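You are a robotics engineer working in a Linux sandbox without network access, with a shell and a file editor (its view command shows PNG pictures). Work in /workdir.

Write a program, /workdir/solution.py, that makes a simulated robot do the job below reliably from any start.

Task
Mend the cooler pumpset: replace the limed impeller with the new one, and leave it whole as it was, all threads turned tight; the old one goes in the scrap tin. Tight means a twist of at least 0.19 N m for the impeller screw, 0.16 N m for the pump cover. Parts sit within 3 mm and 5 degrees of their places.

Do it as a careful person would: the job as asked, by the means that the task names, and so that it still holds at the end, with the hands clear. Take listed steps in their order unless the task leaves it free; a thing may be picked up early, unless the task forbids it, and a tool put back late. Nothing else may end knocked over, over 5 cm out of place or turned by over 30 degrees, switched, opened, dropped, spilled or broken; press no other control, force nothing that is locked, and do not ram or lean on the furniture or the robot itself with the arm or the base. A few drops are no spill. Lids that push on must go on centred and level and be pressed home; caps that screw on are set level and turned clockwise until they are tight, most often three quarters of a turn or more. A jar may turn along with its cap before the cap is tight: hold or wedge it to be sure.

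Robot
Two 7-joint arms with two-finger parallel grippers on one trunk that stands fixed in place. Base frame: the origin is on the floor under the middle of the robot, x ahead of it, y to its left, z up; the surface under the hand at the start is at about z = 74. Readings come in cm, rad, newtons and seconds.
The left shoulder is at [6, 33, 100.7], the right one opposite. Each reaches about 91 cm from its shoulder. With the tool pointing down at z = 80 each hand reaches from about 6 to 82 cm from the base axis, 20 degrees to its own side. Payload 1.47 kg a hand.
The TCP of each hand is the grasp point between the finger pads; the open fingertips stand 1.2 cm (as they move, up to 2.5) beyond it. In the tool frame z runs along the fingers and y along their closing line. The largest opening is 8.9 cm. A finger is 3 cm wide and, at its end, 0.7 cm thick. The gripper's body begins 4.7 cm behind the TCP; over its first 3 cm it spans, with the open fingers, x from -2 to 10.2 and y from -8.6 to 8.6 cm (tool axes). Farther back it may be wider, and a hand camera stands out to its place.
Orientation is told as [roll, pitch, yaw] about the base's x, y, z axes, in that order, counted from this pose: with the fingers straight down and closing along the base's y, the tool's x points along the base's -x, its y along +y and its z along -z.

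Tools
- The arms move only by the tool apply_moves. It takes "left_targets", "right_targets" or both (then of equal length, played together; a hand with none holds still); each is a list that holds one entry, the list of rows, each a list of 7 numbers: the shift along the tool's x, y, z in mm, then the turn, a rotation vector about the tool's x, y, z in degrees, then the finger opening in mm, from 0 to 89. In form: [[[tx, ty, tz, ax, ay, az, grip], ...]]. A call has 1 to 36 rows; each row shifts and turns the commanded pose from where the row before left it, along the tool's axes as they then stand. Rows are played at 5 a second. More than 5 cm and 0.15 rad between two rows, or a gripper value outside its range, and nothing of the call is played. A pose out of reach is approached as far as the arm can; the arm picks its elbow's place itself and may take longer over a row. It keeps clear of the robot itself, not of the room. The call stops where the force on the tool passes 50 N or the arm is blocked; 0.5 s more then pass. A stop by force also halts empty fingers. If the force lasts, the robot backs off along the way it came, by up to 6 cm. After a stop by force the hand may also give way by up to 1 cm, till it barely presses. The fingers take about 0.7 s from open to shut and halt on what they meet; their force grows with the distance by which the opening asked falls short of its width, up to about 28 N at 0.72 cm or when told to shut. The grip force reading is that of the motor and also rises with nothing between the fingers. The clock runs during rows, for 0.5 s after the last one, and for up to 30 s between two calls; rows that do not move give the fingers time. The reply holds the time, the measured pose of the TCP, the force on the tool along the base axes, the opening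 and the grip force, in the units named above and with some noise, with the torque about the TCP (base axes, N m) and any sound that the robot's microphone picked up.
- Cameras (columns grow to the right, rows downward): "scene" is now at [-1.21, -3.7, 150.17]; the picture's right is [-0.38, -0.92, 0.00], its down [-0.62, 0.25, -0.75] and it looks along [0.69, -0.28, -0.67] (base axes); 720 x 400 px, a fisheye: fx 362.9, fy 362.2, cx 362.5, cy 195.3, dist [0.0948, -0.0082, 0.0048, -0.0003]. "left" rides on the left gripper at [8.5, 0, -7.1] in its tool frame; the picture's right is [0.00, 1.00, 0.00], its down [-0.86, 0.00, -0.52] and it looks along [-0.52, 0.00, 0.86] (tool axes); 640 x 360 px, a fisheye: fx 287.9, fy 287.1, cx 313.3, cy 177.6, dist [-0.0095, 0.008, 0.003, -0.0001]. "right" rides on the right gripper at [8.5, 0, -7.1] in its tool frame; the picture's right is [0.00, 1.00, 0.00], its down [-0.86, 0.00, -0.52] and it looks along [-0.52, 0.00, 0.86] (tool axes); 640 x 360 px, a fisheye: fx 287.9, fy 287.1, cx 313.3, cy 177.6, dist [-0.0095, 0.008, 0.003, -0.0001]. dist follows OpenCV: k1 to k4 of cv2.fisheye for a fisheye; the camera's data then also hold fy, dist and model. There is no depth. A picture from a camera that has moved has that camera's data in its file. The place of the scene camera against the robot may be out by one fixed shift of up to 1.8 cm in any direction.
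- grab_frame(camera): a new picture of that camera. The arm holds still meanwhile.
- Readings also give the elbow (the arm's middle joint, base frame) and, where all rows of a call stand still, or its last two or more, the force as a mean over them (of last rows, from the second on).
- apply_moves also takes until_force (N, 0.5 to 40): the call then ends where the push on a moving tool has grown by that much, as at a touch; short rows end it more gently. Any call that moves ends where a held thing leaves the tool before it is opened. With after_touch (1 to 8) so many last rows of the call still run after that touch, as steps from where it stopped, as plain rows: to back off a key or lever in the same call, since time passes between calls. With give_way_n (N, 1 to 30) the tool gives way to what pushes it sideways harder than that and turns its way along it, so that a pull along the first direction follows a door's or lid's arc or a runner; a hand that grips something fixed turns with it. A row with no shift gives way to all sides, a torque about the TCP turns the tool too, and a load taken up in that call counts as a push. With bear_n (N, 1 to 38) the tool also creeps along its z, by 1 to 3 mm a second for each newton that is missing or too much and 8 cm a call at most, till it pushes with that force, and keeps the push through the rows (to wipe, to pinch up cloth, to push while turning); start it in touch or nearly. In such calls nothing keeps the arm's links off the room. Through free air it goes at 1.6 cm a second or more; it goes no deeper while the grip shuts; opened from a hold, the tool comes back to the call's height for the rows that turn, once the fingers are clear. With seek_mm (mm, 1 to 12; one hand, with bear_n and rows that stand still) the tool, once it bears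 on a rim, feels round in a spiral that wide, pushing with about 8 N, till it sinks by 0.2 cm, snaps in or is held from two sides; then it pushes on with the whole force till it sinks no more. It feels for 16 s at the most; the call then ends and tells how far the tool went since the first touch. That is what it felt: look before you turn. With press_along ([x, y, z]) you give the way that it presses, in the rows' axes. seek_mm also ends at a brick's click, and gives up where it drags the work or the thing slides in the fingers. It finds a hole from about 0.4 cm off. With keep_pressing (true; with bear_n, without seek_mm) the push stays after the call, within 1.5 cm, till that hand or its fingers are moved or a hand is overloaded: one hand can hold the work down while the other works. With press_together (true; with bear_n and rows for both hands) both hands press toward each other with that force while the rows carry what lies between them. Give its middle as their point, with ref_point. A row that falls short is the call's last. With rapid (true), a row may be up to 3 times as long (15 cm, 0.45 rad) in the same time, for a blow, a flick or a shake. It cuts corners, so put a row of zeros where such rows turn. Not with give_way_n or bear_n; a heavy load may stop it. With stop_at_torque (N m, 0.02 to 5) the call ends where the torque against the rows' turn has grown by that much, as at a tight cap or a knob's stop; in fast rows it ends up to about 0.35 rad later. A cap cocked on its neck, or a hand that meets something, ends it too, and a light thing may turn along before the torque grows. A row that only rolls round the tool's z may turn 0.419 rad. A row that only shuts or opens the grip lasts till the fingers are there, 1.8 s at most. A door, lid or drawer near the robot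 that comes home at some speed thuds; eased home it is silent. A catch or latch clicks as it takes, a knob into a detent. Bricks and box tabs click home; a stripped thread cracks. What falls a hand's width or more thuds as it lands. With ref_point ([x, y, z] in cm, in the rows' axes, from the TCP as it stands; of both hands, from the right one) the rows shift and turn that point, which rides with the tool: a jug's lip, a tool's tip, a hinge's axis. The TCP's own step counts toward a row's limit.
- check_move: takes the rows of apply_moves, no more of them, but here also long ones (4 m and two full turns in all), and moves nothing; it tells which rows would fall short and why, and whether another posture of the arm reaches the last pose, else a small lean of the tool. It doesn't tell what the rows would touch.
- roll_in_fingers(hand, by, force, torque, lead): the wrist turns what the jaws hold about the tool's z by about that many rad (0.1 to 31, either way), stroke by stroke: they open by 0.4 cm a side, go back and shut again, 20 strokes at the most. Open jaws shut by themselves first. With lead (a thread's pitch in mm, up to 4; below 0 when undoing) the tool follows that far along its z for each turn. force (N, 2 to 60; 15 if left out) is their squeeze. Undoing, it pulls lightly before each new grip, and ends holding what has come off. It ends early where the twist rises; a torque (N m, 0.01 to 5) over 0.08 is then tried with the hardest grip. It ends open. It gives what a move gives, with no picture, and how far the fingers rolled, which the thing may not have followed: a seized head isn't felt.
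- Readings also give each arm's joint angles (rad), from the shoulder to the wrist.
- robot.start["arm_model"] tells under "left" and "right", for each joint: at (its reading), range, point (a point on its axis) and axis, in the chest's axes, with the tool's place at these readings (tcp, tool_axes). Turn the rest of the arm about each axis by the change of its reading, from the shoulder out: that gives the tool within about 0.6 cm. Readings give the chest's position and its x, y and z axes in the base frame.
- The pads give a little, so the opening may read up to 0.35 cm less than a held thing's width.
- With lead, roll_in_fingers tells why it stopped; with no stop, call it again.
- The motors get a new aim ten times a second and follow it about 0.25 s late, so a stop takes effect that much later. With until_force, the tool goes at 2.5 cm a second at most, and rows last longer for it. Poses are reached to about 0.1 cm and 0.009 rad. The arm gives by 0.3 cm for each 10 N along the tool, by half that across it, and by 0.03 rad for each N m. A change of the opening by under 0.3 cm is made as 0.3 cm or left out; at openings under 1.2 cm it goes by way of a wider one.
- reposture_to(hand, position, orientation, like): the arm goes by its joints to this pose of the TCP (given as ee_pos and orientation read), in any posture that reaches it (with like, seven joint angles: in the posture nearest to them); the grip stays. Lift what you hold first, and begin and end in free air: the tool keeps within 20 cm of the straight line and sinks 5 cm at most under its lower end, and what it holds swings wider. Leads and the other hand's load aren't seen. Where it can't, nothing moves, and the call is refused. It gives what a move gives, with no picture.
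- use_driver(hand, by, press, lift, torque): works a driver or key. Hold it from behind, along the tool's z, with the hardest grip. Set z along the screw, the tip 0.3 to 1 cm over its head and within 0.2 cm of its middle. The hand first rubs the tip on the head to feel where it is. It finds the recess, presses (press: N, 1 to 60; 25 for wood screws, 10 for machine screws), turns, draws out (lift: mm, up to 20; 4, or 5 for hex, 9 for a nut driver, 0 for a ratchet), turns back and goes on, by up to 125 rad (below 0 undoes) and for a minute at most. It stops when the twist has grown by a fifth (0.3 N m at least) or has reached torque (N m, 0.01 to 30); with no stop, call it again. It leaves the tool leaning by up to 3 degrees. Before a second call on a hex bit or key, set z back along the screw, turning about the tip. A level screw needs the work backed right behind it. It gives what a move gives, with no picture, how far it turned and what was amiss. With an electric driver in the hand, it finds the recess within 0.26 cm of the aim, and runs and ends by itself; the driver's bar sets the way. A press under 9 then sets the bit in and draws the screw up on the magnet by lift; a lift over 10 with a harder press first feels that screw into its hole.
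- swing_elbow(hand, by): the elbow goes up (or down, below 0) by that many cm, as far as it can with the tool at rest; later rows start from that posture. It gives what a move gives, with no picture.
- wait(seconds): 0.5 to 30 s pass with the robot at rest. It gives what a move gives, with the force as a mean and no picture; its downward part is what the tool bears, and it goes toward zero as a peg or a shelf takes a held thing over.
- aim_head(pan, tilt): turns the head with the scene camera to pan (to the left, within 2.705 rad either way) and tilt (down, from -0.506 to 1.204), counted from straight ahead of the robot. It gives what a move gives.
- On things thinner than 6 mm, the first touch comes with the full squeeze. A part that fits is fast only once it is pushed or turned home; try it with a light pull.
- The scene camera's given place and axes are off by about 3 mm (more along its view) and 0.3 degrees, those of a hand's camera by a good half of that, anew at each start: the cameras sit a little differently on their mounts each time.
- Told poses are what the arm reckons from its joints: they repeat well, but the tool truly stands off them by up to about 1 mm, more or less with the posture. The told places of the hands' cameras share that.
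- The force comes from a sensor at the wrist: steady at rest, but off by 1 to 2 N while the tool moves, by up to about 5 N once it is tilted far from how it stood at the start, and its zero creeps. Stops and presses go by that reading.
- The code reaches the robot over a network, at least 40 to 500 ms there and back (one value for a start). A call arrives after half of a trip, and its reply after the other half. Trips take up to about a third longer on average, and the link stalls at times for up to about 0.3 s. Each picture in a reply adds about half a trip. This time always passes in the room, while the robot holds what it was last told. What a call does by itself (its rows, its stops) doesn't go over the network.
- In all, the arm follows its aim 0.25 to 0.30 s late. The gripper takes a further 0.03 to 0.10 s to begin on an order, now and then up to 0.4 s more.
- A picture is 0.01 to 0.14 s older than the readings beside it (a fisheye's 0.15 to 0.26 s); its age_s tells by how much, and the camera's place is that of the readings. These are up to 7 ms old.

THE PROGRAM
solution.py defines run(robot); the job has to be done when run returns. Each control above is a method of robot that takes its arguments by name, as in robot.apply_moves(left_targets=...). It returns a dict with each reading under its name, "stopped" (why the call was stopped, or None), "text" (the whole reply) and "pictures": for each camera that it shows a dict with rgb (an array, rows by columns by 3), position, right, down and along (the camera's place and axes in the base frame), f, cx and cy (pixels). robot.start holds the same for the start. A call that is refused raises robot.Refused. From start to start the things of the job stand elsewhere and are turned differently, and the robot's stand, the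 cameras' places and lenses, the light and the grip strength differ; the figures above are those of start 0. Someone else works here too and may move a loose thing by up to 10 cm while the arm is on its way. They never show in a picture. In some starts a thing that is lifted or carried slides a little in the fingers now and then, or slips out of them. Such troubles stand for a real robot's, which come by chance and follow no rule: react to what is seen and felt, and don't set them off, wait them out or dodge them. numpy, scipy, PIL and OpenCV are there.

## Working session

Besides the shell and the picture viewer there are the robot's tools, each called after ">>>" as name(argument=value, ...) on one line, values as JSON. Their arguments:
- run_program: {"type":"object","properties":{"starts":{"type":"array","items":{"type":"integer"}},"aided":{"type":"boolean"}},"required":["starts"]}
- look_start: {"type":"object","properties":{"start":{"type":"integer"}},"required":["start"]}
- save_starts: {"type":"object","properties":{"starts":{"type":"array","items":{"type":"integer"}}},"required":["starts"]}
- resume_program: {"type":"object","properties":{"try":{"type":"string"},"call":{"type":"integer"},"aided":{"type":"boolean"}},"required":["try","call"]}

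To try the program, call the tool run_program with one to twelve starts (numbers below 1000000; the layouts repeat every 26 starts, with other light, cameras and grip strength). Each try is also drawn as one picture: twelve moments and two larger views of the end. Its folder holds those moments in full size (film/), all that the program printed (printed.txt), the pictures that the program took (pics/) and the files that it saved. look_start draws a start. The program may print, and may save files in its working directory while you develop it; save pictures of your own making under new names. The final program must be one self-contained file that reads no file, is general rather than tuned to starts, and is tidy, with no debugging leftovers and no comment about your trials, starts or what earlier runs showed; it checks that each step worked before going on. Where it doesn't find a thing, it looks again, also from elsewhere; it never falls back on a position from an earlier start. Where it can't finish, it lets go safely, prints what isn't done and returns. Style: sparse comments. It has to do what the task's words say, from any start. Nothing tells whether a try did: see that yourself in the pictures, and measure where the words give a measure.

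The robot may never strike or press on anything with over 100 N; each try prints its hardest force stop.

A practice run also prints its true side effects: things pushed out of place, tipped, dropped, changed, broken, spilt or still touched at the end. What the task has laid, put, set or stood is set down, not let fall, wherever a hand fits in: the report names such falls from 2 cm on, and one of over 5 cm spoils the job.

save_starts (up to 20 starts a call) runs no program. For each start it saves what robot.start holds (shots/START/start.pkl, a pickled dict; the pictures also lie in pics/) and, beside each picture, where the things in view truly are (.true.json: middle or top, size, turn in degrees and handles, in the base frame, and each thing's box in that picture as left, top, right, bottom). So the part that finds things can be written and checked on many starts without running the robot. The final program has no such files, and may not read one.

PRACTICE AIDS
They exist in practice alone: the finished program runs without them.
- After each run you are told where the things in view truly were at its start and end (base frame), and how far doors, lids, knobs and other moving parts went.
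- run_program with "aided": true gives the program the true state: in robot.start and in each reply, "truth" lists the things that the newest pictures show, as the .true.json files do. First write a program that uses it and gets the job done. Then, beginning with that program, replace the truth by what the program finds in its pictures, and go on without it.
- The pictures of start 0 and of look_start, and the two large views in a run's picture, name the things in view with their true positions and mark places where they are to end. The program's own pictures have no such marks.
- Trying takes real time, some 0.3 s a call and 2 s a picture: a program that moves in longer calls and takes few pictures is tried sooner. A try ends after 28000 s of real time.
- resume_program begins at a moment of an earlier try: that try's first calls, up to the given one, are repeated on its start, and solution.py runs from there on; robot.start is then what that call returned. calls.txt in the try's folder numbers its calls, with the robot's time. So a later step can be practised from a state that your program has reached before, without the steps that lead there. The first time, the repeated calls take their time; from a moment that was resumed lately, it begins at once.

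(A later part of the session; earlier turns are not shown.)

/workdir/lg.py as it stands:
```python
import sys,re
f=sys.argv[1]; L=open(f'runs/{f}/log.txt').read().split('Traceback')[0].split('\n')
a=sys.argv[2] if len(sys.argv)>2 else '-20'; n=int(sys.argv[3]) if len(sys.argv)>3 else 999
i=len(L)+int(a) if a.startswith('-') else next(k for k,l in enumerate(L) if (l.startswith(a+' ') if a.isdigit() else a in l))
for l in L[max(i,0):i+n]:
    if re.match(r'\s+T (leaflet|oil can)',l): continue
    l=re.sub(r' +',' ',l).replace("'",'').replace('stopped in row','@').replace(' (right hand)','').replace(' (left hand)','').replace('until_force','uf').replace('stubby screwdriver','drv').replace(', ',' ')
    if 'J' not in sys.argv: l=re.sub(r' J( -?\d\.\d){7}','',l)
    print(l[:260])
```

View /workdir/v/a.png

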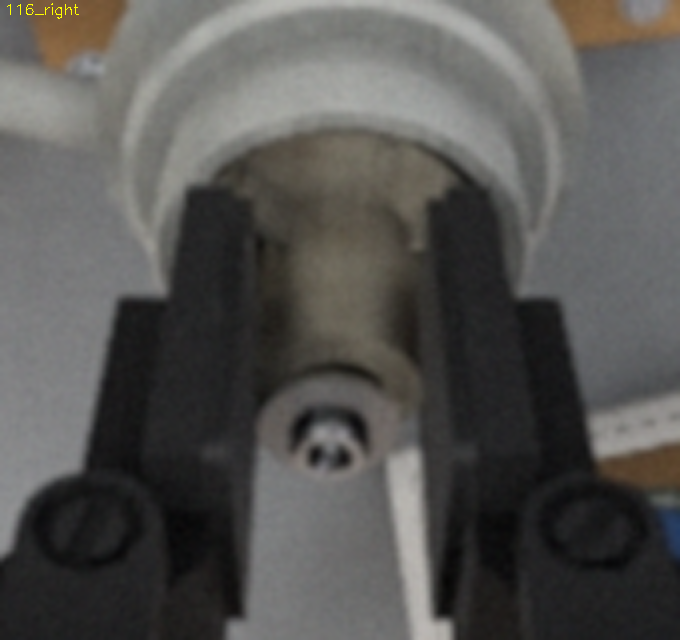

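```bash
cd /workdir && python3 lg.py 019_start0 "STEP fit_screw" 32 | cut -c1-200; echo ...; python3 lg.py 019_start0 "STEP tighten" 0; grep -h "use_driver.*torque\|>> twist\|>> top [cs][oc]\|>> insert\|>> seek\|>> pinch\|snap" runs/019_start{0,8,9,12}/log.txt | sed 's/ J .* -\?[0-9]\.[0-9] / /; s/  */ /g' | cut -c1-210
```

```text
 >> STEP fit_screw
105 t290.4 R r25 [50.02 -11.97 84.16] [-0.1 0. 70.5] F [0.1 0.4 0.0] Tz 0.0 w 2.2 
106 grab_frame {camera: right}
 >> sight limed impeller [ 50. -12.09 74. ] 0.8
107 t291.8 R r2 [50.03 -11.95 80.8] [-0.1 0. 70.5] F [0.2 0.3 0.3] Tz 0.0 w 2.2 
108 t293.5 R r5 {uf: 3.0} [50.03 -11.95 79.41] [-0.1 0. 70.5] F [0.1 0.5 0.1] Tz 0.0 w 2.2 
109 t297.2 R r10 [50.05 -11.98 79.65] [ 0. 0.1 160.3] F [0.1 0.4 -0.1] Tz -0.01 w 1.36 
 T impeller screw [50.0 -12.0 76.5] tilt 0 yaw -70.0 rel [-0.05 0.04 3.15]
110 t299.0 R r8 {uf: 2.0} [50.06 -12.0 79.41] [ 0. 0.1 160.3] F [0.0 0.3 0.5] Tz 0.0 w 1.36 @ 6: TOUCH
111 t300.3 R r2 [50.09 -11.98 79.41] [ 0. 0.2 160.3] F [0.2 0.4 2.6] Tz 0.01 w 0.88 
 T limed impeller [50.0 -12.0 75.4] tilt 0 yaw -150.0 rel [-0.09 0.05 4.01]
 >> pinch 0.03
112 t301.8 R r4 [50.0 -11.99 81.21] [ 0. 0.1 160.3] F [0.0 0.4 -0.2] Tz -0.01 w 0.88 
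 T impeller screw [50.0 -12.0 78.3] tilt 0 yaw -70.0 rel [-0. 0.01 2.91]
113 t306.8 R r22 [65.05 -5.03 96.42] [ 0.1 0. -4.8] F [0.2 0.5 0.0] Tz 0.0 w 0.88 
 T impeller screw [65.1 -5.0 93.5] tilt 0 yaw 125.0 rel [-0.05 0.03 2.92]
114 t307.9 R r2 [65.08 -5.01 95.63] [ 0.1 0. -4.8] F [0.1 0.5 0.2] Tz -0.01 w 0.88 
 T impeller screw [65.1 -5.0 92.7] tilt 0 yaw 124.0 rel [-0.02 0.01 2.93]
115 t311.0 R r15 {uf: 2.5} [64.95 -4.99 94.82] [ 0.1 0. -4.8] F [-0.1 0.8 -0.1] Tz 0.01 w 0.88 @ 12: TOUCH
 T impeller screw [65.0 -5.0 91.9] tilt 0 yaw 124.0 rel [-0.05 -0.01 2.92]
 >> insert screw 0.03
116 t311.9 R r1 [64.95 -4.98 94.82] [ 0. 0.1 -4.7] F [-2.9 -0.2 0.4] Tz 0.01 w 0.88 
117 t315.6 R r13 {stop_at_torque: 0.08} [64.99 -5.03 94.74] [ 0.2 0. 55.3] F [-2.8 -0.5 3.2] Tz 0.02 w 0.88 
 T impeller screw [65.0 -5.0 91.8] tilt 0 yaw -177.0 rel [-0.03 -0. 2.94]
118 t320.1 R r16 [65.0 -5.0 94.94] [ 0.1 0.1 -4.5] F [0.1 0.6 0.1] Tz 0.0 w 1.36 
119 t321.8 R r8 {uf: 2.0} [64.96 -4.97 94.71] [ 0. 0.1 -4.6] F [0.0 0.8 0.4] Tz 0.01 w 1.36 @ 5: TOUCH
120 t323.3 R r2 [65.0 -4.97 94.77] [ 0.1 0.1 -4.6] F [0.4 0.8 2.4] Tz -0.01 w 0.88 
 >> screw height 0.42
121 t326.6 R r13 {stop_at_torque: 0.08} [65.01 -4.97 94.67] [-0.1 -0.1 55.1] F [-0.5 0.3 3.2] Tz 0.01 w 0.88 
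 T impeller screw [65.0 -5.0 91.7] tilt 0 yaw -115.0 rel [ 0.04 -0. 2.97]
122 t330.7 R r16 [64.98 -4.99 94.9] [ 0.2 0.1 -4.4] F [0.0 0.5 -0.2] Tz 0.0 w 1.32 
 T impeller screw [65.0 -5.0 91.8] tilt 0 yaw -86.0 rel [-0.03 -0.02 3.1 ]
...
 >> insert new impeller 0.32
 >> seek -0.01
 >> pinch 0.03
 >> insert screw 0.03
 >> top screw -0.0
159 t443.5 R use_driver {'by': 12.57, 'press': 10, 'lift': 4, 'torque': 0.38} [64.98, -5.07, 99.13] [ 1. 0.7 -65.3] F [0.6, 0.2, 0.1] Tz 0.0 w 3.4 the twist has grown turned: 0.611 stopped: the twist has grown
 >> insert cover 0.06
 >> twist [-0.04 -0.01 0.16] 725.76
 >> twist [0.02 0. 0.2 ] 736.8
 >> twist [ 0.02 -0.01 0.22] 747.51
 >> twist [-0.03 -0.02 0.3 ] 751.64
 >> top cover 0.0
 >> insert strainer 0.02
202 t543.7 R r18 {'until_force': 32} [65.07, -5.0, 95.97] [ 0.4 -0.5 -5. ] F [-1.5, -0.8, -0.1] Tz 0.0 w 2.76 stopped in row 16 (right hand): TOUCH heard: snap
 >> insert new impeller 1.21
 >> seek 0.02
 >> pinch -0.02
 >> insert screw 0.07
 >> top screw 0.02
163 t473.1 R use_driver {'by': 12.57, 'press': 10, 'lift': 4, 'torque': 0.38} [64.87, -5.04, 99.15] [ 0.7 0.5 -118.3] F [-0.7, 1.3, 1.0] Tz -0.01 w 3.44 the twist has grown turned: 0.838 stopped: the twist has 
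 >> insert cover -0.06
 >> twist [-0.12 -0.14 0.23] 716.17
 >> twist [-0.14 -0.15 0.27] 719.28
 >> top cover 0.02
 >> insert strainer -0.02
202 t574.7 R r18 {'until_force': 32} [64.99, -5.01, 95.92] [ 0.3 -0.5 -5. ] F [-0.7, 1.0, 1.2] Tz -0.02 w 2.76 stopped in row 15 (right hand): TOUCH heard: snap
 >> insert new impeller 0.2
 >> pinch 0.13
 >> insert screw 0.04
 >> top screw 0.02
159 t439.7 R use_driver {'by': 12.57, 'press': 10, 'lift': 4, 'torque': 0.38} [64.6, 0.06, 99.16] [ 1. 0.9 -122. ] F [0.4, -0.4, -0.1] Tz 0.0 w 3.36 the twist has grown turned: 1.431 stopped: the twist has grow
 >> insert cover -0.17
 >> twist [-0.05 -0.01 0.2 ] 717.89
 >> twist [-0.02 -0.04 0.28] 724.72
 >> top cover 0.0
 >> insert strainer -0.19
195 t528.6 R r18 {'until_force': 32} [65.03, 0.1, 96.07] [ 0.3 -0.8 -0.8] F [-1.0, -0.2, 0.2] Tz 0.01 w 2.8 stopped in row 16 (right hand): TOUCH heard: snap
 >> insert new impeller 0.03
 >> pinch 0.03
 >> insert screw 0.03
 >> top screw -0.02
161 t443.3 R use_driver {'by': 12.57, 'press': 10, 'lift': 4, 'torque': 0.38} [64.95, -4.98, 99.18] [ -0.2 0.4 -109.6] F [-0.1, 0.1, 1.2] Tz 0.01 w 3.44 the twist has grown turned: 0.576 stopped: the twist has 
 >> insert cover 0.03
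 >> twist [-0.06 0.01 0.56] 728.79
 >> top cover -0.02
 >> insert strainer 0.0
196 t523.6 R r18 {'until_force': 32} [65.06, -5.0, 95.95] [ 0.4 -0.8 -4.6] F [-1.3, -1.0, 0.0] Tz 0.0 w 2.8 stopped in row 15 (right hand): TOUCH heard: snap
```

```bash
cd /workdir && python3 lg.py 019_start0 "STEP fit_cover" 200 | grep -v "T \(scrap\|drv\|new\|impeller\)" | cut -c1-170 | sed -n '9,75p'
```

```text
170 t466.8 R r8 [54.23 -25.95 78.83] [ -0.2 0. -81.7] F [0.0 0.2 -0.4] Tz -0.01 w 2.95 
 T pump cover [54.2 -26.0 75.9] tilt 0 yaw 14.0 rel [-0.05 -0.03 2.93]
171 t471.5 R r20 [64.92 -4.99 96.3] [ 0.1 0. -4.7] F [0.1 0.0 -0.5] Tz 0.0 w 2.95 
 T pump cover [64.9 -5.0 93.4] tilt 0 yaw 91.0 rel [ 0.02 -0.02 2.9 ]
172 t472.5 R r2 [64.96 -5.01 95.53] [ 0.1 0. -4.7] F [0.3 0.1 -0.5] Tz 0.01 w 2.95 
 T pump cover [65.0 -5.0 92.6] tilt 0 yaw 91.0 rel [-0.04 0.01 2.93]
173 t476.0 R r16 {uf: 2.5} [64.98 -4.99 94.17] [ 0.1 0. -4.7] F [1.7 1.3 -0.9] Tz 0.01 w 2.95 @ 14: TOUCH
 T pump cover [65.0 -5.0 91.2] tilt 0 yaw 92.0 rel [-0.02 -0.01 2.97]
 >> insert cover 0.06
174 t479.3 R r13 {stop_at_torque: 0.2} [64.98 -5.0 93.91] [-0.1 -0.2 55.6] F [-0.4 0.2 -0.7] Tz 0.0 w 2.95 
 T pump cover [65.0 -5.0 91.0] tilt 0 yaw 152.0 rel [-0. -0.01 2.91]
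175 t483.9 R r17 [64.93 -4.97 93.88] [ 0.2 0. -4.7] F [0.4 0.2 -0.5] Tz 0.0 w 2.95 
176 t487.3 R r13 {stop_at_torque: 0.2} [64.97 -5.04 93.61] [-0.1 -0.2 55.2] F [0.2 0.6 -0.2] Tz 0.03 w 2.95 
 T pump cover [65.0 -5.0 90.7] tilt 0 yaw -147.0 rel [-0.04 0. 2.91]
177 t491.9 R r17 [64.96 -5.0 93.68] [ 0. 0. -4.5] F [-0.5 2.1 1.0] Tz 0.02 w 2.95 
178 t493.9 R r13 {stop_at_torque: 0.2} [64.94 -5.06 93.55] [ -0.2 0.1 -130.4] F [0.5 2.8 -0.2] Tz -0.13 w 3.0 @ 7: the torque grew by the amount asked
 T pump cover [65.0 -5.0 90.6] tilt 0 yaw 111.0 rel [0.08 0.02 2.95]
179 t495.6 R r5 [64.93 -5.05 93.54] [ -0.2 0.1 -135.7] F [-0.1 0.6 -0.3] Tz 0.16 w 3.0 
 >> twist [-0.04 -0.01 0.16] 725.76
180 t498.9 R r10 [65.0 -5.01 93.51] [ 0.3 0.2 -4.2] F [0.3 2.0 -0.3] Tz 0.04 w 2.95 
181 t500.1 R r13 {stop_at_torque: 0.2} [64.97 -5.0 93.51] [ 0.3 0.3 -15.6] F [-1.3 1.8 0.0] Tz 0.0 w 3.0 @ 2: the torque grew by the amount asked
182 t501.9 R r6 [64.97 -5.0 93.5] [ 0.4 0.3 -21.5] F [-0.3 0.1 -0.4] Tz 0.2 w 3.0 
 >> twist [0.02 0. 0.2 ] 736.8
183 t504.0 R r5 [64.99 -5.01 93.55] [ 0.4 0.2 -4.9] F [0.3 0.2 -0.5] Tz 0.03 w 2.93 
184 t505.1 R r13 {stop_at_torque: 0.2} [65.03 -5.02 93.52] [ 0.3 0.2 -15.4] F [-0.1 0.6 -0.2] Tz -0.04 w 3.0 @ 2: the torque grew by the amount asked
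185 t506.7 R r5 [65.03 -5.02 93.52] [ 0.4 0.1 -20.9] F [0.0 0.0 -0.5] Tz 0.22 w 3.0 
 >> twist [ 0.02 -0.01 0.22] 747.51
186 t508.9 R r5 [65.01 -5.01 93.56] [ 0.4 0.1 -4.5] F [-0.1 -0.6 -0.5] Tz 0.02 w 2.93 
187 t509.9 R r13 {stop_at_torque: 0.2} [64.92 -4.99 93.55] [ 0.3 0.2 -8.7] F [-2.3 0.2 0.2] Tz -0.03 w 2.88 @ 2: the torque grew by the amount asked
188 t511.6 R r5 [64.92 -4.98 93.55] [ 0.2 0.2 -14. ] F [-3.8 -1.4 -0.1] Tz 0.3 w 2.88 
 >> twist [-0.03 -0.02 0.3 ] 751.64
189 t513.0 R r1 [64.92 -4.98 93.55] [ 0.2 0.2 -14. ] F [-0.1 0.4 -0.6] Tz 0.0 w 4.52 
190 t515.1 R r4 [64.98 -5.03 95.92] [ 0.3 0.2 -14.5] F [0.0 0.1 -0.8] Tz -0.01 w 0.0 
191 t517.9 R r15 {uf: 2.0} [64.98 -5.0 94.95] [ 0.3 0.2 -14.5] F [-0.2 0.0 -0.1] Tz 0.0 w 0.0 @ 11: TOUCH
192 t518.8 R r1 [64.98 -5.01 95.55] [ 0.3 0.2 -14.5] F [-0.1 0.1 -0.7] Tz 0.0 w 0.0 
 >> top cover 0.0
 >> STEP fit_strainer
 >> plan strainer 0.0 Pose(p=array([46.  -2.  82.65]) yaw=np.float64(-142.22431569404534) tilt=array([ 0. -0. 0.]))
193 t523.1 R r18 [46.02 -2.04 88.68] [ 0.1 0.2 -142. ] F [-0.1 0.3 -0.5] Tz 0.0 w 5.0 
194 grab_frame {camera: right}
 >> sight strainer [46.07 -1.92 74. ] 0.82
195 t524.4 R r2 [46.06 -1.95 85.08] [ 0.1 0.1 -142. ] F [0.0 0.2 -0.5] Tz 0.0 w 5.0 
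196 t526.1 R r5 {uf: 5.0} [46.06 -1.9 82.62] [ 0.1 0.1 -142. ] F [0.1 0.1 -0.7] Tz 0.02 w 5.0 
197 t527.7 R r1 [46.08 -1.9 82.65] [ 0.1 0.2 -142. ] F [0.0 0.1 -0.6] Tz 0.01 w 2.8 
 T pump strainer [46.1 -1.9 77.8] tilt 0 yaw -137.0 rel [-0. 0. 4.85]
198 t530.7 R r8 [46.08 -1.89 82.67] [ 0.1 0.3 -52.2] F [0.0 0.2 -0.1] Tz 0.0 w 2.8 
 T pump strainer [46.1 -1.8 77.8] tilt 0 yaw -137.0 rel [0.03 0.06 4.87]
199 t535.2 R r19 [64.96 -5.08 101.03] [ 0.1 0.1 -4.8] F [-0.1 0.0 -1.1] Tz 0.01 w 2.8 
 T pump strainer [64.9 -5.1 96.2] tilt 0 yaw -90.0 rel [ 0.05 -0.03 4.83]
200 t536.3 R r2 [64.95 -5.07 100.24] [ 0.1 0.1 -4.8] F [-0.3 0.0 -0.9] Tz 0.0 w 2.8 
 T pump strainer [64.9 -5.0 95.3] tilt 0 yaw -90.0 rel [0.05 0.06 4.94]
201 t539.9 R r14 {uf: 2.5} [65.04 -5.06 96.33] [ 0. 0.1 -4.8] F [-0.4 0.0 0.0] Tz 0.01 w 2.8 @ 14: TOUCH
 T pump strainer [65.0 -5.0 91.4] tilt 0 yaw -90.0 rel [0.04 0.06 4.93]
 >> insert strainer 0.02
202 t543.7 R r18 {uf: 32} [65.07 -5.0 95.97] [ 0.4 -0.5 -5. ] F [-1.5 -0.8 -0.1] Tz 0.0 w 2.76 @ 16: TOUCH heard: snap
 T pump strainer [65.0 -5.0 91.3] tilt 0 yaw -90.0 rel [ 0.11 -0.04 4.67]
203 t545.0 R r2 [64.99 -5.08 96.22] [-0.1 0.1 -4.4] F [-0.1 0.1 -0.7] Tz 0.01 w 4.44 
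204 t547.0 R r4 [64.96 -5.03 98.39] [ 0. 0.1 -4.5] F [-0.2 0.1 -0.8] Tz 0.0 w 0.0 
205 t549.7 R r15 {uf: 2.0} [65.03 -5.01 97.54] [ 0. 0.1 -4.4] F [-0.2 0.0 -0.2] Tz 0.0 w 0.0 @ 10: TOUCH
206 t550.6 R r1 [65.03 -5.06 98.18] [ 0. 0.1 -4.5] F [-0.2 0.0 -0.7] Tz -0.01 w 0.0 
 >> top strainer -0.01
 >> STEP scrap_old
 >> plan limed impeller 0.02 Pose(p=array([ 50.  -12.  78.15]) yaw=np.float64(239.3562542858246) tilt=array([ 0. -0. 0.]))
207 t555.3 R r20 [54.94 -54.05 101.9] [ 0.1 0.2 -113.3] F [-0.1 0.1 -0.6] Tz -0.01 w 0.0 
208 t559.2 L reposture_to [54.97 54.04 101.97] [ 0.2 -0.2 -156.8] F [-0.5 -0.1 0.6] Tz -0.02 w 8.88 
209 t564.7 L r24 [50.13 -12.03 83.8] [ -0.1 0.3 -120.4] F [-0.4 -0.2 0.4] Tz -0.02 w 4.07 
210 grab_frame {camera: left}
```

```bash
cd /workdir && ls && wc -l src/* && cat src/a_vision.py
```

```text
colstat.py
dbg.py
geo.py
joint.py
lg.py
lib0.py
main1.py
mk.sh
mock.py
mont.py
pics
runs
shots
slides.py
solution.py
src
start0
summ.py
tv.py
tv2.py
tv3.py
tv4.py
v
  154 src/a_vision.py
  202 src/b_arm.py
  475 src/c_job.py
   53 src/z_dev.py
  884 total
"""Replace the impeller of the cooler pumpset. Lengths are in cm, angles in degrees."""
from dataclasses import dataclass, field, replace

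import cv2
import numpy as np
from scipy.spatial.transform import Rotation

TABLE = 74.0
UP = np.array([0.0, 0.0, 1.0])
BENCH = ((28.0, 84.0), (-58.0, 58.0))


def unit(v):
    return v / (np.linalg.norm(v, axis=-1, keepdims=True) + 1e-9)


def apart(a, b):
    return float(np.hypot(a[0] - b[0], a[1] - b[1]))


def ramp(v, zero, one):
    return np.clip((v - zero) / (one - zero), 0, 1)


class View:
    """A fisheye picture with its colours taken relative to the grey bench."""

    def __init__(self, picture, hidden=()):
        self.cam = picture
        self.eye = np.array(picture['position'], float)
        self.axes = np.array([picture['right'], picture['down'], picture['along']], float)
        rgb = cv2.GaussianBlur(np.asarray(picture['rgb'], np.float32), (0, 0), 0.8)
        rows, cols = rgb.shape[:2]
        v, u = np.mgrid[:rows, :cols]
        seen = np.uint8(np.hypot(u - picture['cx'], v - picture['cy']) < 1.07 * picture['f'])
        for points in hidden:
            cv2.fillConvexPoly(seen, cv2.convexHull(np.int32(self.project(points))), 0)
        self.seen = np.float32(seen)
        bench = grid(BENCH, 2.0, TABLE)
        tones = self.sample(rgb, bench)[self.sample(self.seen, bench) > 0.9]
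        if len(tones) < 20:
            tones = rgb[seen > 0]
        level = tones.sum(1)
        self.rgb = rgb / np.median(tones[level >= 0.5 * np.percentile(level, 75)], 0)
        self.masks = {}

    def project(self, points):
        x, y, z = np.moveaxis((points - self.eye) @ self.axes.T, -1, 0)
        r = np.hypot(x, y) + 1e-9
        t = np.arctan2(r, z)
        d = t * np.polyval([*self.cam['dist'][::-1], 1.0], np.minimum(t * t, 2.5)) / r
        return np.stack([self.cam['cx'] + self.cam['f'] * d * x, self.cam['cy'] + self.cam['fy'] * d * y], -1)

    def sample(self, image, points):
        uv = np.float32(self.project(points)).reshape(-1, 2)
        padded = np.resize(uv, (len(uv) // 512 + 1, 512, 2))
        values = cv2.remap(image, padded, None, cv2.INTER_LINEAR).reshape(-1, *image.shape[2:])
        return values[:len(uv)].reshape(*points.shape[:-1], *image.shape[2:])

    def mask(self, colour):
        if colour not in self.masks:
            r, g, b = np.moveaxis(self.rgb + 0.02, -1, 0)
            rg, gb, rb = (r - g) / (r + g), (g - b) / (g + b), (r - b) / (r + b)
            level = (r + g + b) / 3
            terms = {
                'blue': [(rb, -0.12, -0.28), (gb, -0.04, -0.12)],
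                'orange': [(rg, 0.17, 0.25), (gb, 0.17, 0.3)],
                'red': [(rg, 0.18, 0.3), (gb, 0.24, 0.14)],
                'yellow': [(gb, 0.2, 0.3), (rg, 0.13, 0.09), (rg, -0.08, -0.02), (g, 0.4, 0.6)],
                'black': [(level, 0.58, 0.42), (abs(rb), 0.25, 0.15), (abs(rg), 0.2, 0.1)],
                'beige': [(rb, 0.035, 0.075), (rb, 0.32, 0.24), (rg, 0.14, 0.09)],
            }[colour]
            self.masks[colour] = np.float32(np.min([ramp(*term) for term in terms], 0))
        return self.masks[colour]

    def match(self, colour, rings, feet, slack, axes=UP):
        """How well a turned body with these (radius, height) rings fills its outline in this colour."""
        radii, heights = np.array(rings, float).T
        feet, axes = feet[:, None], np.broadcast_to(axes, feet.shape)[:, None]
        middle = feet + heights.mean() * axes
        sight = unit(middle - self.eye)
        across = unit(np.cross(sight, axes + 1e-4))
        angle = (np.arange(20)[:, None] + 0.5) * np.pi / 10
        normal = np.cos(angle) * across + np.sin(angle) * np.cross(across, sight)
        along = np.sum(normal * axes, -1, keepdims=True)
        radial = normal - along * axes
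        ring = np.argmax(heights * along + radii * np.linalg.norm(radial, axis=-1, keepdims=True), -1)[..., None]
        edge = feet + heights[ring] * axes + radii[ring] * unit(radial)
        points = np.stack([edge - slack * normal, 0.55 * edge + 0.45 * middle, edge + slack * normal])
        seen = self.sample(self.seen, points).min(0)
        inner, core, outer = self.sample(self.mask(colour), points)
        return np.sum(seen * (0.6 * inner + 0.4 * core - outer), 1) / np.maximum(seen.sum(1), 13)


def grid(area, step, z):
    x, y = np.meshgrid(*(np.arange(low, high + step / 2, step) for low, high in area))
    return np.stack([x.ravel(), y.ravel(), np.full(x.size, z)], -1)


def around(point, radius):
    return [(c - radius, c + radius) for c in point[:2]]


@dataclass(eq=False)
class Part:
    name: str
    looks: list
    radius: float
    height: float
    width: float = 0.0
    grip: float = 0.0
    seat: float = 0.0
    at: np.ndarray = None

    def score(self, views, feet, slack):
        each = [np.mean([view.match(colour, rings, feet, slack) for colour, rings in self.looks], 0) for view in views]
        return np.sort(each, 0)[-2:].mean(0)

    def fit(self, views, area, z):
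        """The best place for the upright part in the area, and its score."""
        step = 0.25 * self.radius
        for slack in (1.1 * step, 0.6 * step, 0.4 * step):
            feet = grid(area, step, z)
            blur = max(np.linalg.norm(view.eye - feet.mean(0)) / view.cam['f'] for view in views)
            scores = self.score(views, feet, max(slack, blur))
            best = feet[np.argmax(scores)]
            area, step = around(best, step), step / 4
        return best, float(scores.max())


def make_parts():
    vanes = [(1.85, 0.0), (1.85, 0.3), (0.92, 2.8)]
    return (
        Part('strainer', [('blue', [(3.45, 0.0), (3.45, 6.0), (1.4, 7.6)])], 3.45, 7.6, 2.8, 8.65, 13.5),
        Part('cover', [('black', [(2.8, 0.0), (2.8, 2.0), (1.5, 3.8)])], 2.8, 3.8, 2.96, 4.8, 14.7),
        Part('limed impeller', [('beige', vanes)], 1.85, 2.8, 1.87, 4.15, 14.9),
        Part('new impeller', [('orange', vanes)], 1.85, 2.8, 1.82, 4.15, 14.9),
        Part('screw', [], 0.8, 1.6, 0.88, 3.68, 16.6),
        Part('screwdriver', [('yellow', [(1.7, 8.5), (1.2, 9.3)])], 1.9, 9.35, 3.25, 7.19),
        Part('scrap tin', [('red', [(5.8, 0.0), (6.2, 3.2)])], 8.0, 3.2),
    )


def tip_reach(opening):
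    return float(np.interp(opening, [0, 1.5, 3.0, 6.0, 8.9], [2.44, 2.51, 2.5, 2.12, 1.22]))


def finger_hulls(opening):
    """Point sets in the tool frame whose hulls cover the fingers and their links."""
    tip, half = tip_reach(opening), opening / 2
    finger = [(half - 0.2, tip + 0.2), (half + 1.0, tip + 0.2), (half - 0.2, tip - 6.5), (half + 2.2, tip - 6.5)]
    link = [(half, tip - 5.0), (half + 3.2, tip - 5.0), (half + 4.2, tip - 8.0), (0.5, -7.0)]
    return [np.array([(x, side * y, z) for x in (-1.7, 1.7) for y, z in outline])
            for side in (-1, 1) for outline in (finger, link)]
```

```bash
cd /workdir && cat src/b_arm.py && cat src/z_dev.py && cat mk.sh
```

```text
class Trouble(Exception):
    pass


@dataclass
class Pose:
    """TCP place, turn about the vertical (not wrapped) and a level rotation vector that tilts the tool."""
    p: np.ndarray
    yaw: float
    tilt: np.ndarray = field(default_factory=lambda: np.zeros(3))

    @property
    def axes(self):
        turn = Rotation.from_rotvec(self.tilt, degrees=True) * Rotation.from_euler('z', self.yaw, degrees=True)
        return turn.as_matrix() * [-1, 1, -1]

    def beyond(self, length):
        return self.p + length * self.axes[:, 2]

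    def placing(self, length, point):
        """The same attitude, with the point so far beyond the TCP."""
        return replace(self, p=point - length * self.axes[:, 2])

    def raised(self, height):
        return replace(self, p=self.p + height * UP)

    def at_yaw(self, yaw):
        """The pose turned about the vertical, tilt and all."""
        return Pose(self.p, yaw, Rotation.from_euler('z', yaw - self.yaw, degrees=True).apply(self.tilt))

    def toward(self, other, share):
        return Pose(*(a + share * (b - a) for a, b in zip(vars(self).values(), vars(other).values())))

    def share(self, goal, now):
        """How much of the way to the goal lies behind the third pose."""
        way, gone = (np.append(pose.p - self.p, 0.05 * (pose.yaw - self.yaw)) for pose in (goal, now))
        return gone @ way / (way @ way + 1e-9)

    def to_base(self, points):
        return points @ self.axes.T + self.p


class Link:
    """The robot, with its latest readings."""

    def __init__(self, robot):
        self.robot, self.last = robot, robot.start

    def call(self, name, **arguments):
        try:
            reply = getattr(self.robot, name)(**arguments)
        except self.robot.Refused as refusal:
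            raise Trouble(f'{name} was refused: {refusal}')
        if 'left_ee_pos' in reply:
            self.last = reply
        return reply

    def picture(self, camera):
        return self.call('grab_frame', camera=camera)['pictures'][camera]


class Arm:
    REACH = 64.4

    def __init__(self, link, name):
        self.link, self.name = link, name
        self.side = 1 if name == 'left' else -1
        self.shoulder = np.array([6.0, 33.0 * self.side, 100.7])
        self.opening = min(self.width, 8.9)
        self.load, self.hang = None, 2.5
        self.resync()

    def read(self, key):
        return np.array(self.link.last[f'{self.name}_{key}'], float)

    @property
    def width(self):
        return float(self.read('grip_width'))

    @property
    def z(self):
        return float(self.read('ee_pos')[2])

    @property
    def pose(self):
        p = self.read('ee_pos')
        turn = Rotation.from_euler('xyz', self.read('orientation'))
        axis = turn.apply(UP)
        tilt = unit(np.cross(UP, axis)) * np.degrees(np.arctan2(np.hypot(*axis[:2]), axis[2]))
        yaw = (Rotation.from_rotvec(-tilt, degrees=True) * turn).as_rotvec(degrees=True)[2]
        rough = self.bearing(p) + self.side * np.degrees(self.read('joint angles')[6] + np.pi)
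        return Pose(p, yaw + 360 * round((rough - yaw) / 360), tilt)

    def resync(self):
        self.aim, self.readings = self.pose, 1

    def bearing(self, p):
        return float(np.degrees(np.arctan2(p[1] - self.shoulder[1], p[0] - self.shoulder[0])))

    def yaws(self, p):
        """The lowest and highest yaw that the last joint allows at this place."""
        return sorted(self.bearing(p) + self.side * spin for spin in (30, 330))

    def stretch(self, pose):
        """Distance from the shoulder to the wrist."""
        flange, axis = pose.beyond(-24.7), pose.axes[:, 2]
        back = self.shoulder - flange
        return float(np.linalg.norm(back - 7.6 * unit(back - axis * (back @ axis))))

    def within_reach(self, pose, reach=REACH):
        """The pose, leaned about the lowest point of hand and load as far as the reach demands."""
        bearing = np.radians(self.bearing(pose.p))
        outward = np.array([np.sin(bearing), -np.cos(bearing), 0])
        for lean in np.arange(0, 40, 0.5):
            leaned = replace(pose, tilt=pose.tilt + lean * outward).placing(self.hang, pose.beyond(self.hang))
            if self.stretch(leaned) <= reach:
                return leaned
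        raise Trouble(f'a place is out of reach of the {self.name} arm')

    def rows_between(self, a, b, step, roll):
        rolls = np.array_equal(a.tilt, b.tilt) and np.linalg.norm(b.p - a.p) < 0.3
        turn = abs(b.yaw - a.yaw) / roll if rolls else (abs(b.yaw - a.yaw) + np.linalg.norm(b.tilt - a.tilt)) / 8.0
        count = int(np.ceil(max(np.linalg.norm(b.p - a.p) / step, turn, 1)))
        poses = [a.toward(b, i / count) for i in range(count + 1)]
        rows = []
        for first, second in zip(poses, poses[1:]):
            turn = Rotation.from_matrix(first.axes.T @ second.axes).as_rotvec(degrees=True)
            shift = 10 * (second.p - first.p) @ first.axes
            rows.append([float(v) for v in (*shift, *turn * [not rolls, not rolls, 1], 10 * self.opening)])
        return rows

    def go(self, *moves, step=4.0, roll=23.5, empty=False, **options):
        """Plays poses, finger openings and pauses (None); returns whether a stop that was asked for ended them."""
        start, rows = self.aim, []
        for move in moves:
            if isinstance(move, float):
                self.opening = move
                if move > 0:
                    self.load, self.hang = None, 2.5
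            goal = move if isinstance(move, Pose) else self.aim
            rows += self.rows_between(self.aim, goal, step, roll)
            self.aim = goal
        for first in range(0, len(rows), 36):
            reply = self.link.call('apply_moves', **{f'{self.name}_targets': [rows[first:first + 36]]}, **options)
            if reply['stopped'] or 'out of reach' in reply['text']:
                self.aim = start.toward(self.aim, start.share(self.aim, self.pose))
                break
        self.follow('bear_n' in options)
        self.check_load()
        if 'out of reach' in reply['text'] or reply['stopped'] and not options and not empty:
            self.resync()
            raise Trouble(f'the {self.name} arm did not get where it should')
        return bool(reply['stopped'])

    def follow(self, lost):
        """Draws the reckoned aim toward the readings, which scatter about it by the joints' friction."""
        pose = self.pose
        pushed = np.linalg.norm(self.read('force')) > 2.0
        if lost or np.linalg.norm(pose.p - self.aim.p) > (4.0 if pushed else 0.6):
            self.resync()
        elif not pushed and abs(pose.yaw - self.aim.yaw) < 2.0:
            self.readings += 1
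            self.aim = self.aim.toward(pose, max(1 / self.readings, 0.15))

    def check_load(self):
        if self.load and self.width < 0.6 * self.load.width:
            part, self.load, self.hang = self.load, None, 2.5
            raise Trouble(f'the {part.name} slipped out of the fingers')

    def holds(self, width):
        return abs(self.width - width) < 0.25

    def lower(self, goal, force=3.0, step=0.15, past=0.0, short=0.2):
        """Goes down till it is at the goal or meets something; returns how far above the goal it ended."""
        for _ in range(4):
            before = self.z
            met = self.go(goal.raised(-past), step=step, until_force=force)
            if not met or self.z < goal.p[2] + short or self.z > before - 0.06:
                break
        return self.z - goal.p[2]

    @property
    def twisted(self):
        joints = self.read('joint angles')
        return abs(joints[0]) > 2.2 or abs(joints[2]) > 1.6

    def unwind(self, pose):
        """Goes to the pose by the joints, with the elbow in the arm's upright plane."""
        bearing, out = self.bearing(pose.p), (apart(pose.p, self.shoulder) - 47) / 17
        like = [np.radians(-self.side * bearing), 0.8 * out, 0, 1.7 - 0.7 * out, 0, 1.4,
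                np.radians(self.side * (pose.yaw - bearing) - 180)]
        orientation = Rotation.from_matrix(pose.axes * [-1, 1, -1]).as_euler('xyz')
        self.link.call('reposture_to', hand=self.name, position=pose.p.tolist(),
                       orientation=orientation.tolist(), like=[float(v) for v in like])
        self.resync()

    def view(self):
        pose = self.pose
        hidden = [pose.to_base(points) for points in finger_hulls(self.width)]
        return View(self.link.picture(self.name), hidden)


# ---------------- development wrapper ----------------
import traceback
_f = open('log.txt', 'w')
_print = print
def _p(*a):
    _print(*a, file=_f, flush=True)
np.set_printoptions(precision=2, suppress=True)
_state = {'n': 0, 'clock': 0, 'seen': {}}

def log(*a):
    _p('   >>', *[round(v, 2) if isinstance(v, float) else v for v in a])

class _Spy:
    def __init__(s, robot):
        s.r = robot; s.start = robot.start; s.Refused = robot.Refused; s.rel = {}; s.last = robot.start; s.h = 'right'
    def __getattr__(s, name):
        f = getattr(s.r, name)
        def g(**kw):
            rep = f(**kw)
            _state['n'] += 1
            h = kw.get('hand') or ('left' if 'left_targets' in kw else 'right' if 'right_targets' in kw else s.h)
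            s.h = h
            opts = {k: (round(float(v), 2) if isinstance(v, float) else v) for k, v in kw.items() if not k.endswith('_targets') and k not in ('hand', 'position', 'orientation', 'like')}
            if 'left_ee_pos' in rep:
                s.last = rep
                n = len(kw.get(h + '_targets', [[]])[0])
                ex = [l for l in rep['text'].split('\n') if l and not l.startswith(('left_', 'right_', 'chest', 'head', 'clock', 'stopped: stopped in', 'stopped in', 'left joints allow', 'right joints allow'))]
                st = (rep['stopped'] or '').replace('the force on the tool changed by as much as was asked', 'TOUCH').split('; the commanded')[0]
                _p(_state['n'], 't%.1f' % rep['clock'], h[0].upper(), name if name != 'apply_moves' else 'r%d' % n, opts or '', rep[h + '_ee_pos'],
                      np.round(np.degrees(rep[h + '_orientation']), 1), 'F', rep[h + '_force'], 'Tz', rep[h + '_torque'][2], 'w', rep[h + '_grip_width'], 'J', ' '.join('%.1f' % v for v in rep[h + '_joint angles']), st, *ex)
            else:
                _p(_state['n'], name, opts)
            p = np.array(s.last[h + '_ee_pos']); R = Rotation.from_euler('xyz', s.last[h + '_orientation']).as_matrix() * [-1, 1, -1]
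            for t in rep.get('truth', []) or []:
                if 'centre' not in t: continue
                c = np.array(t['centre']); key = (tuple(t['centre']), t.get('tilt'))
                if _state['seen'].get(t['name']) != key:
                    _state['seen'][t['name']] = key
                    rel = (c - p) @ R
                    _p('        T', t['name'], t['centre'], 'tilt', t.get('tilt'), 'yaw', t['yaw'], ('rel %s' % rel) if np.linalg.norm(rel) < 8 else '')
            return rep
        return g

_run = run
def run(robot):
    try:
        _run(_Spy(robot))
    except Exception:
        _p(traceback.format_exc())
        print(traceback.format_exc().splitlines()[-1])
        for c in ('left', 'right', 'scene'): robot.grab_frame(camera=c)
cat src/a_vision.py src/b_arm.py src/c_job.py src/z_dev.py > solution.py
python3 -c "import ast;ast.parse(open('solution.py').read())"
```

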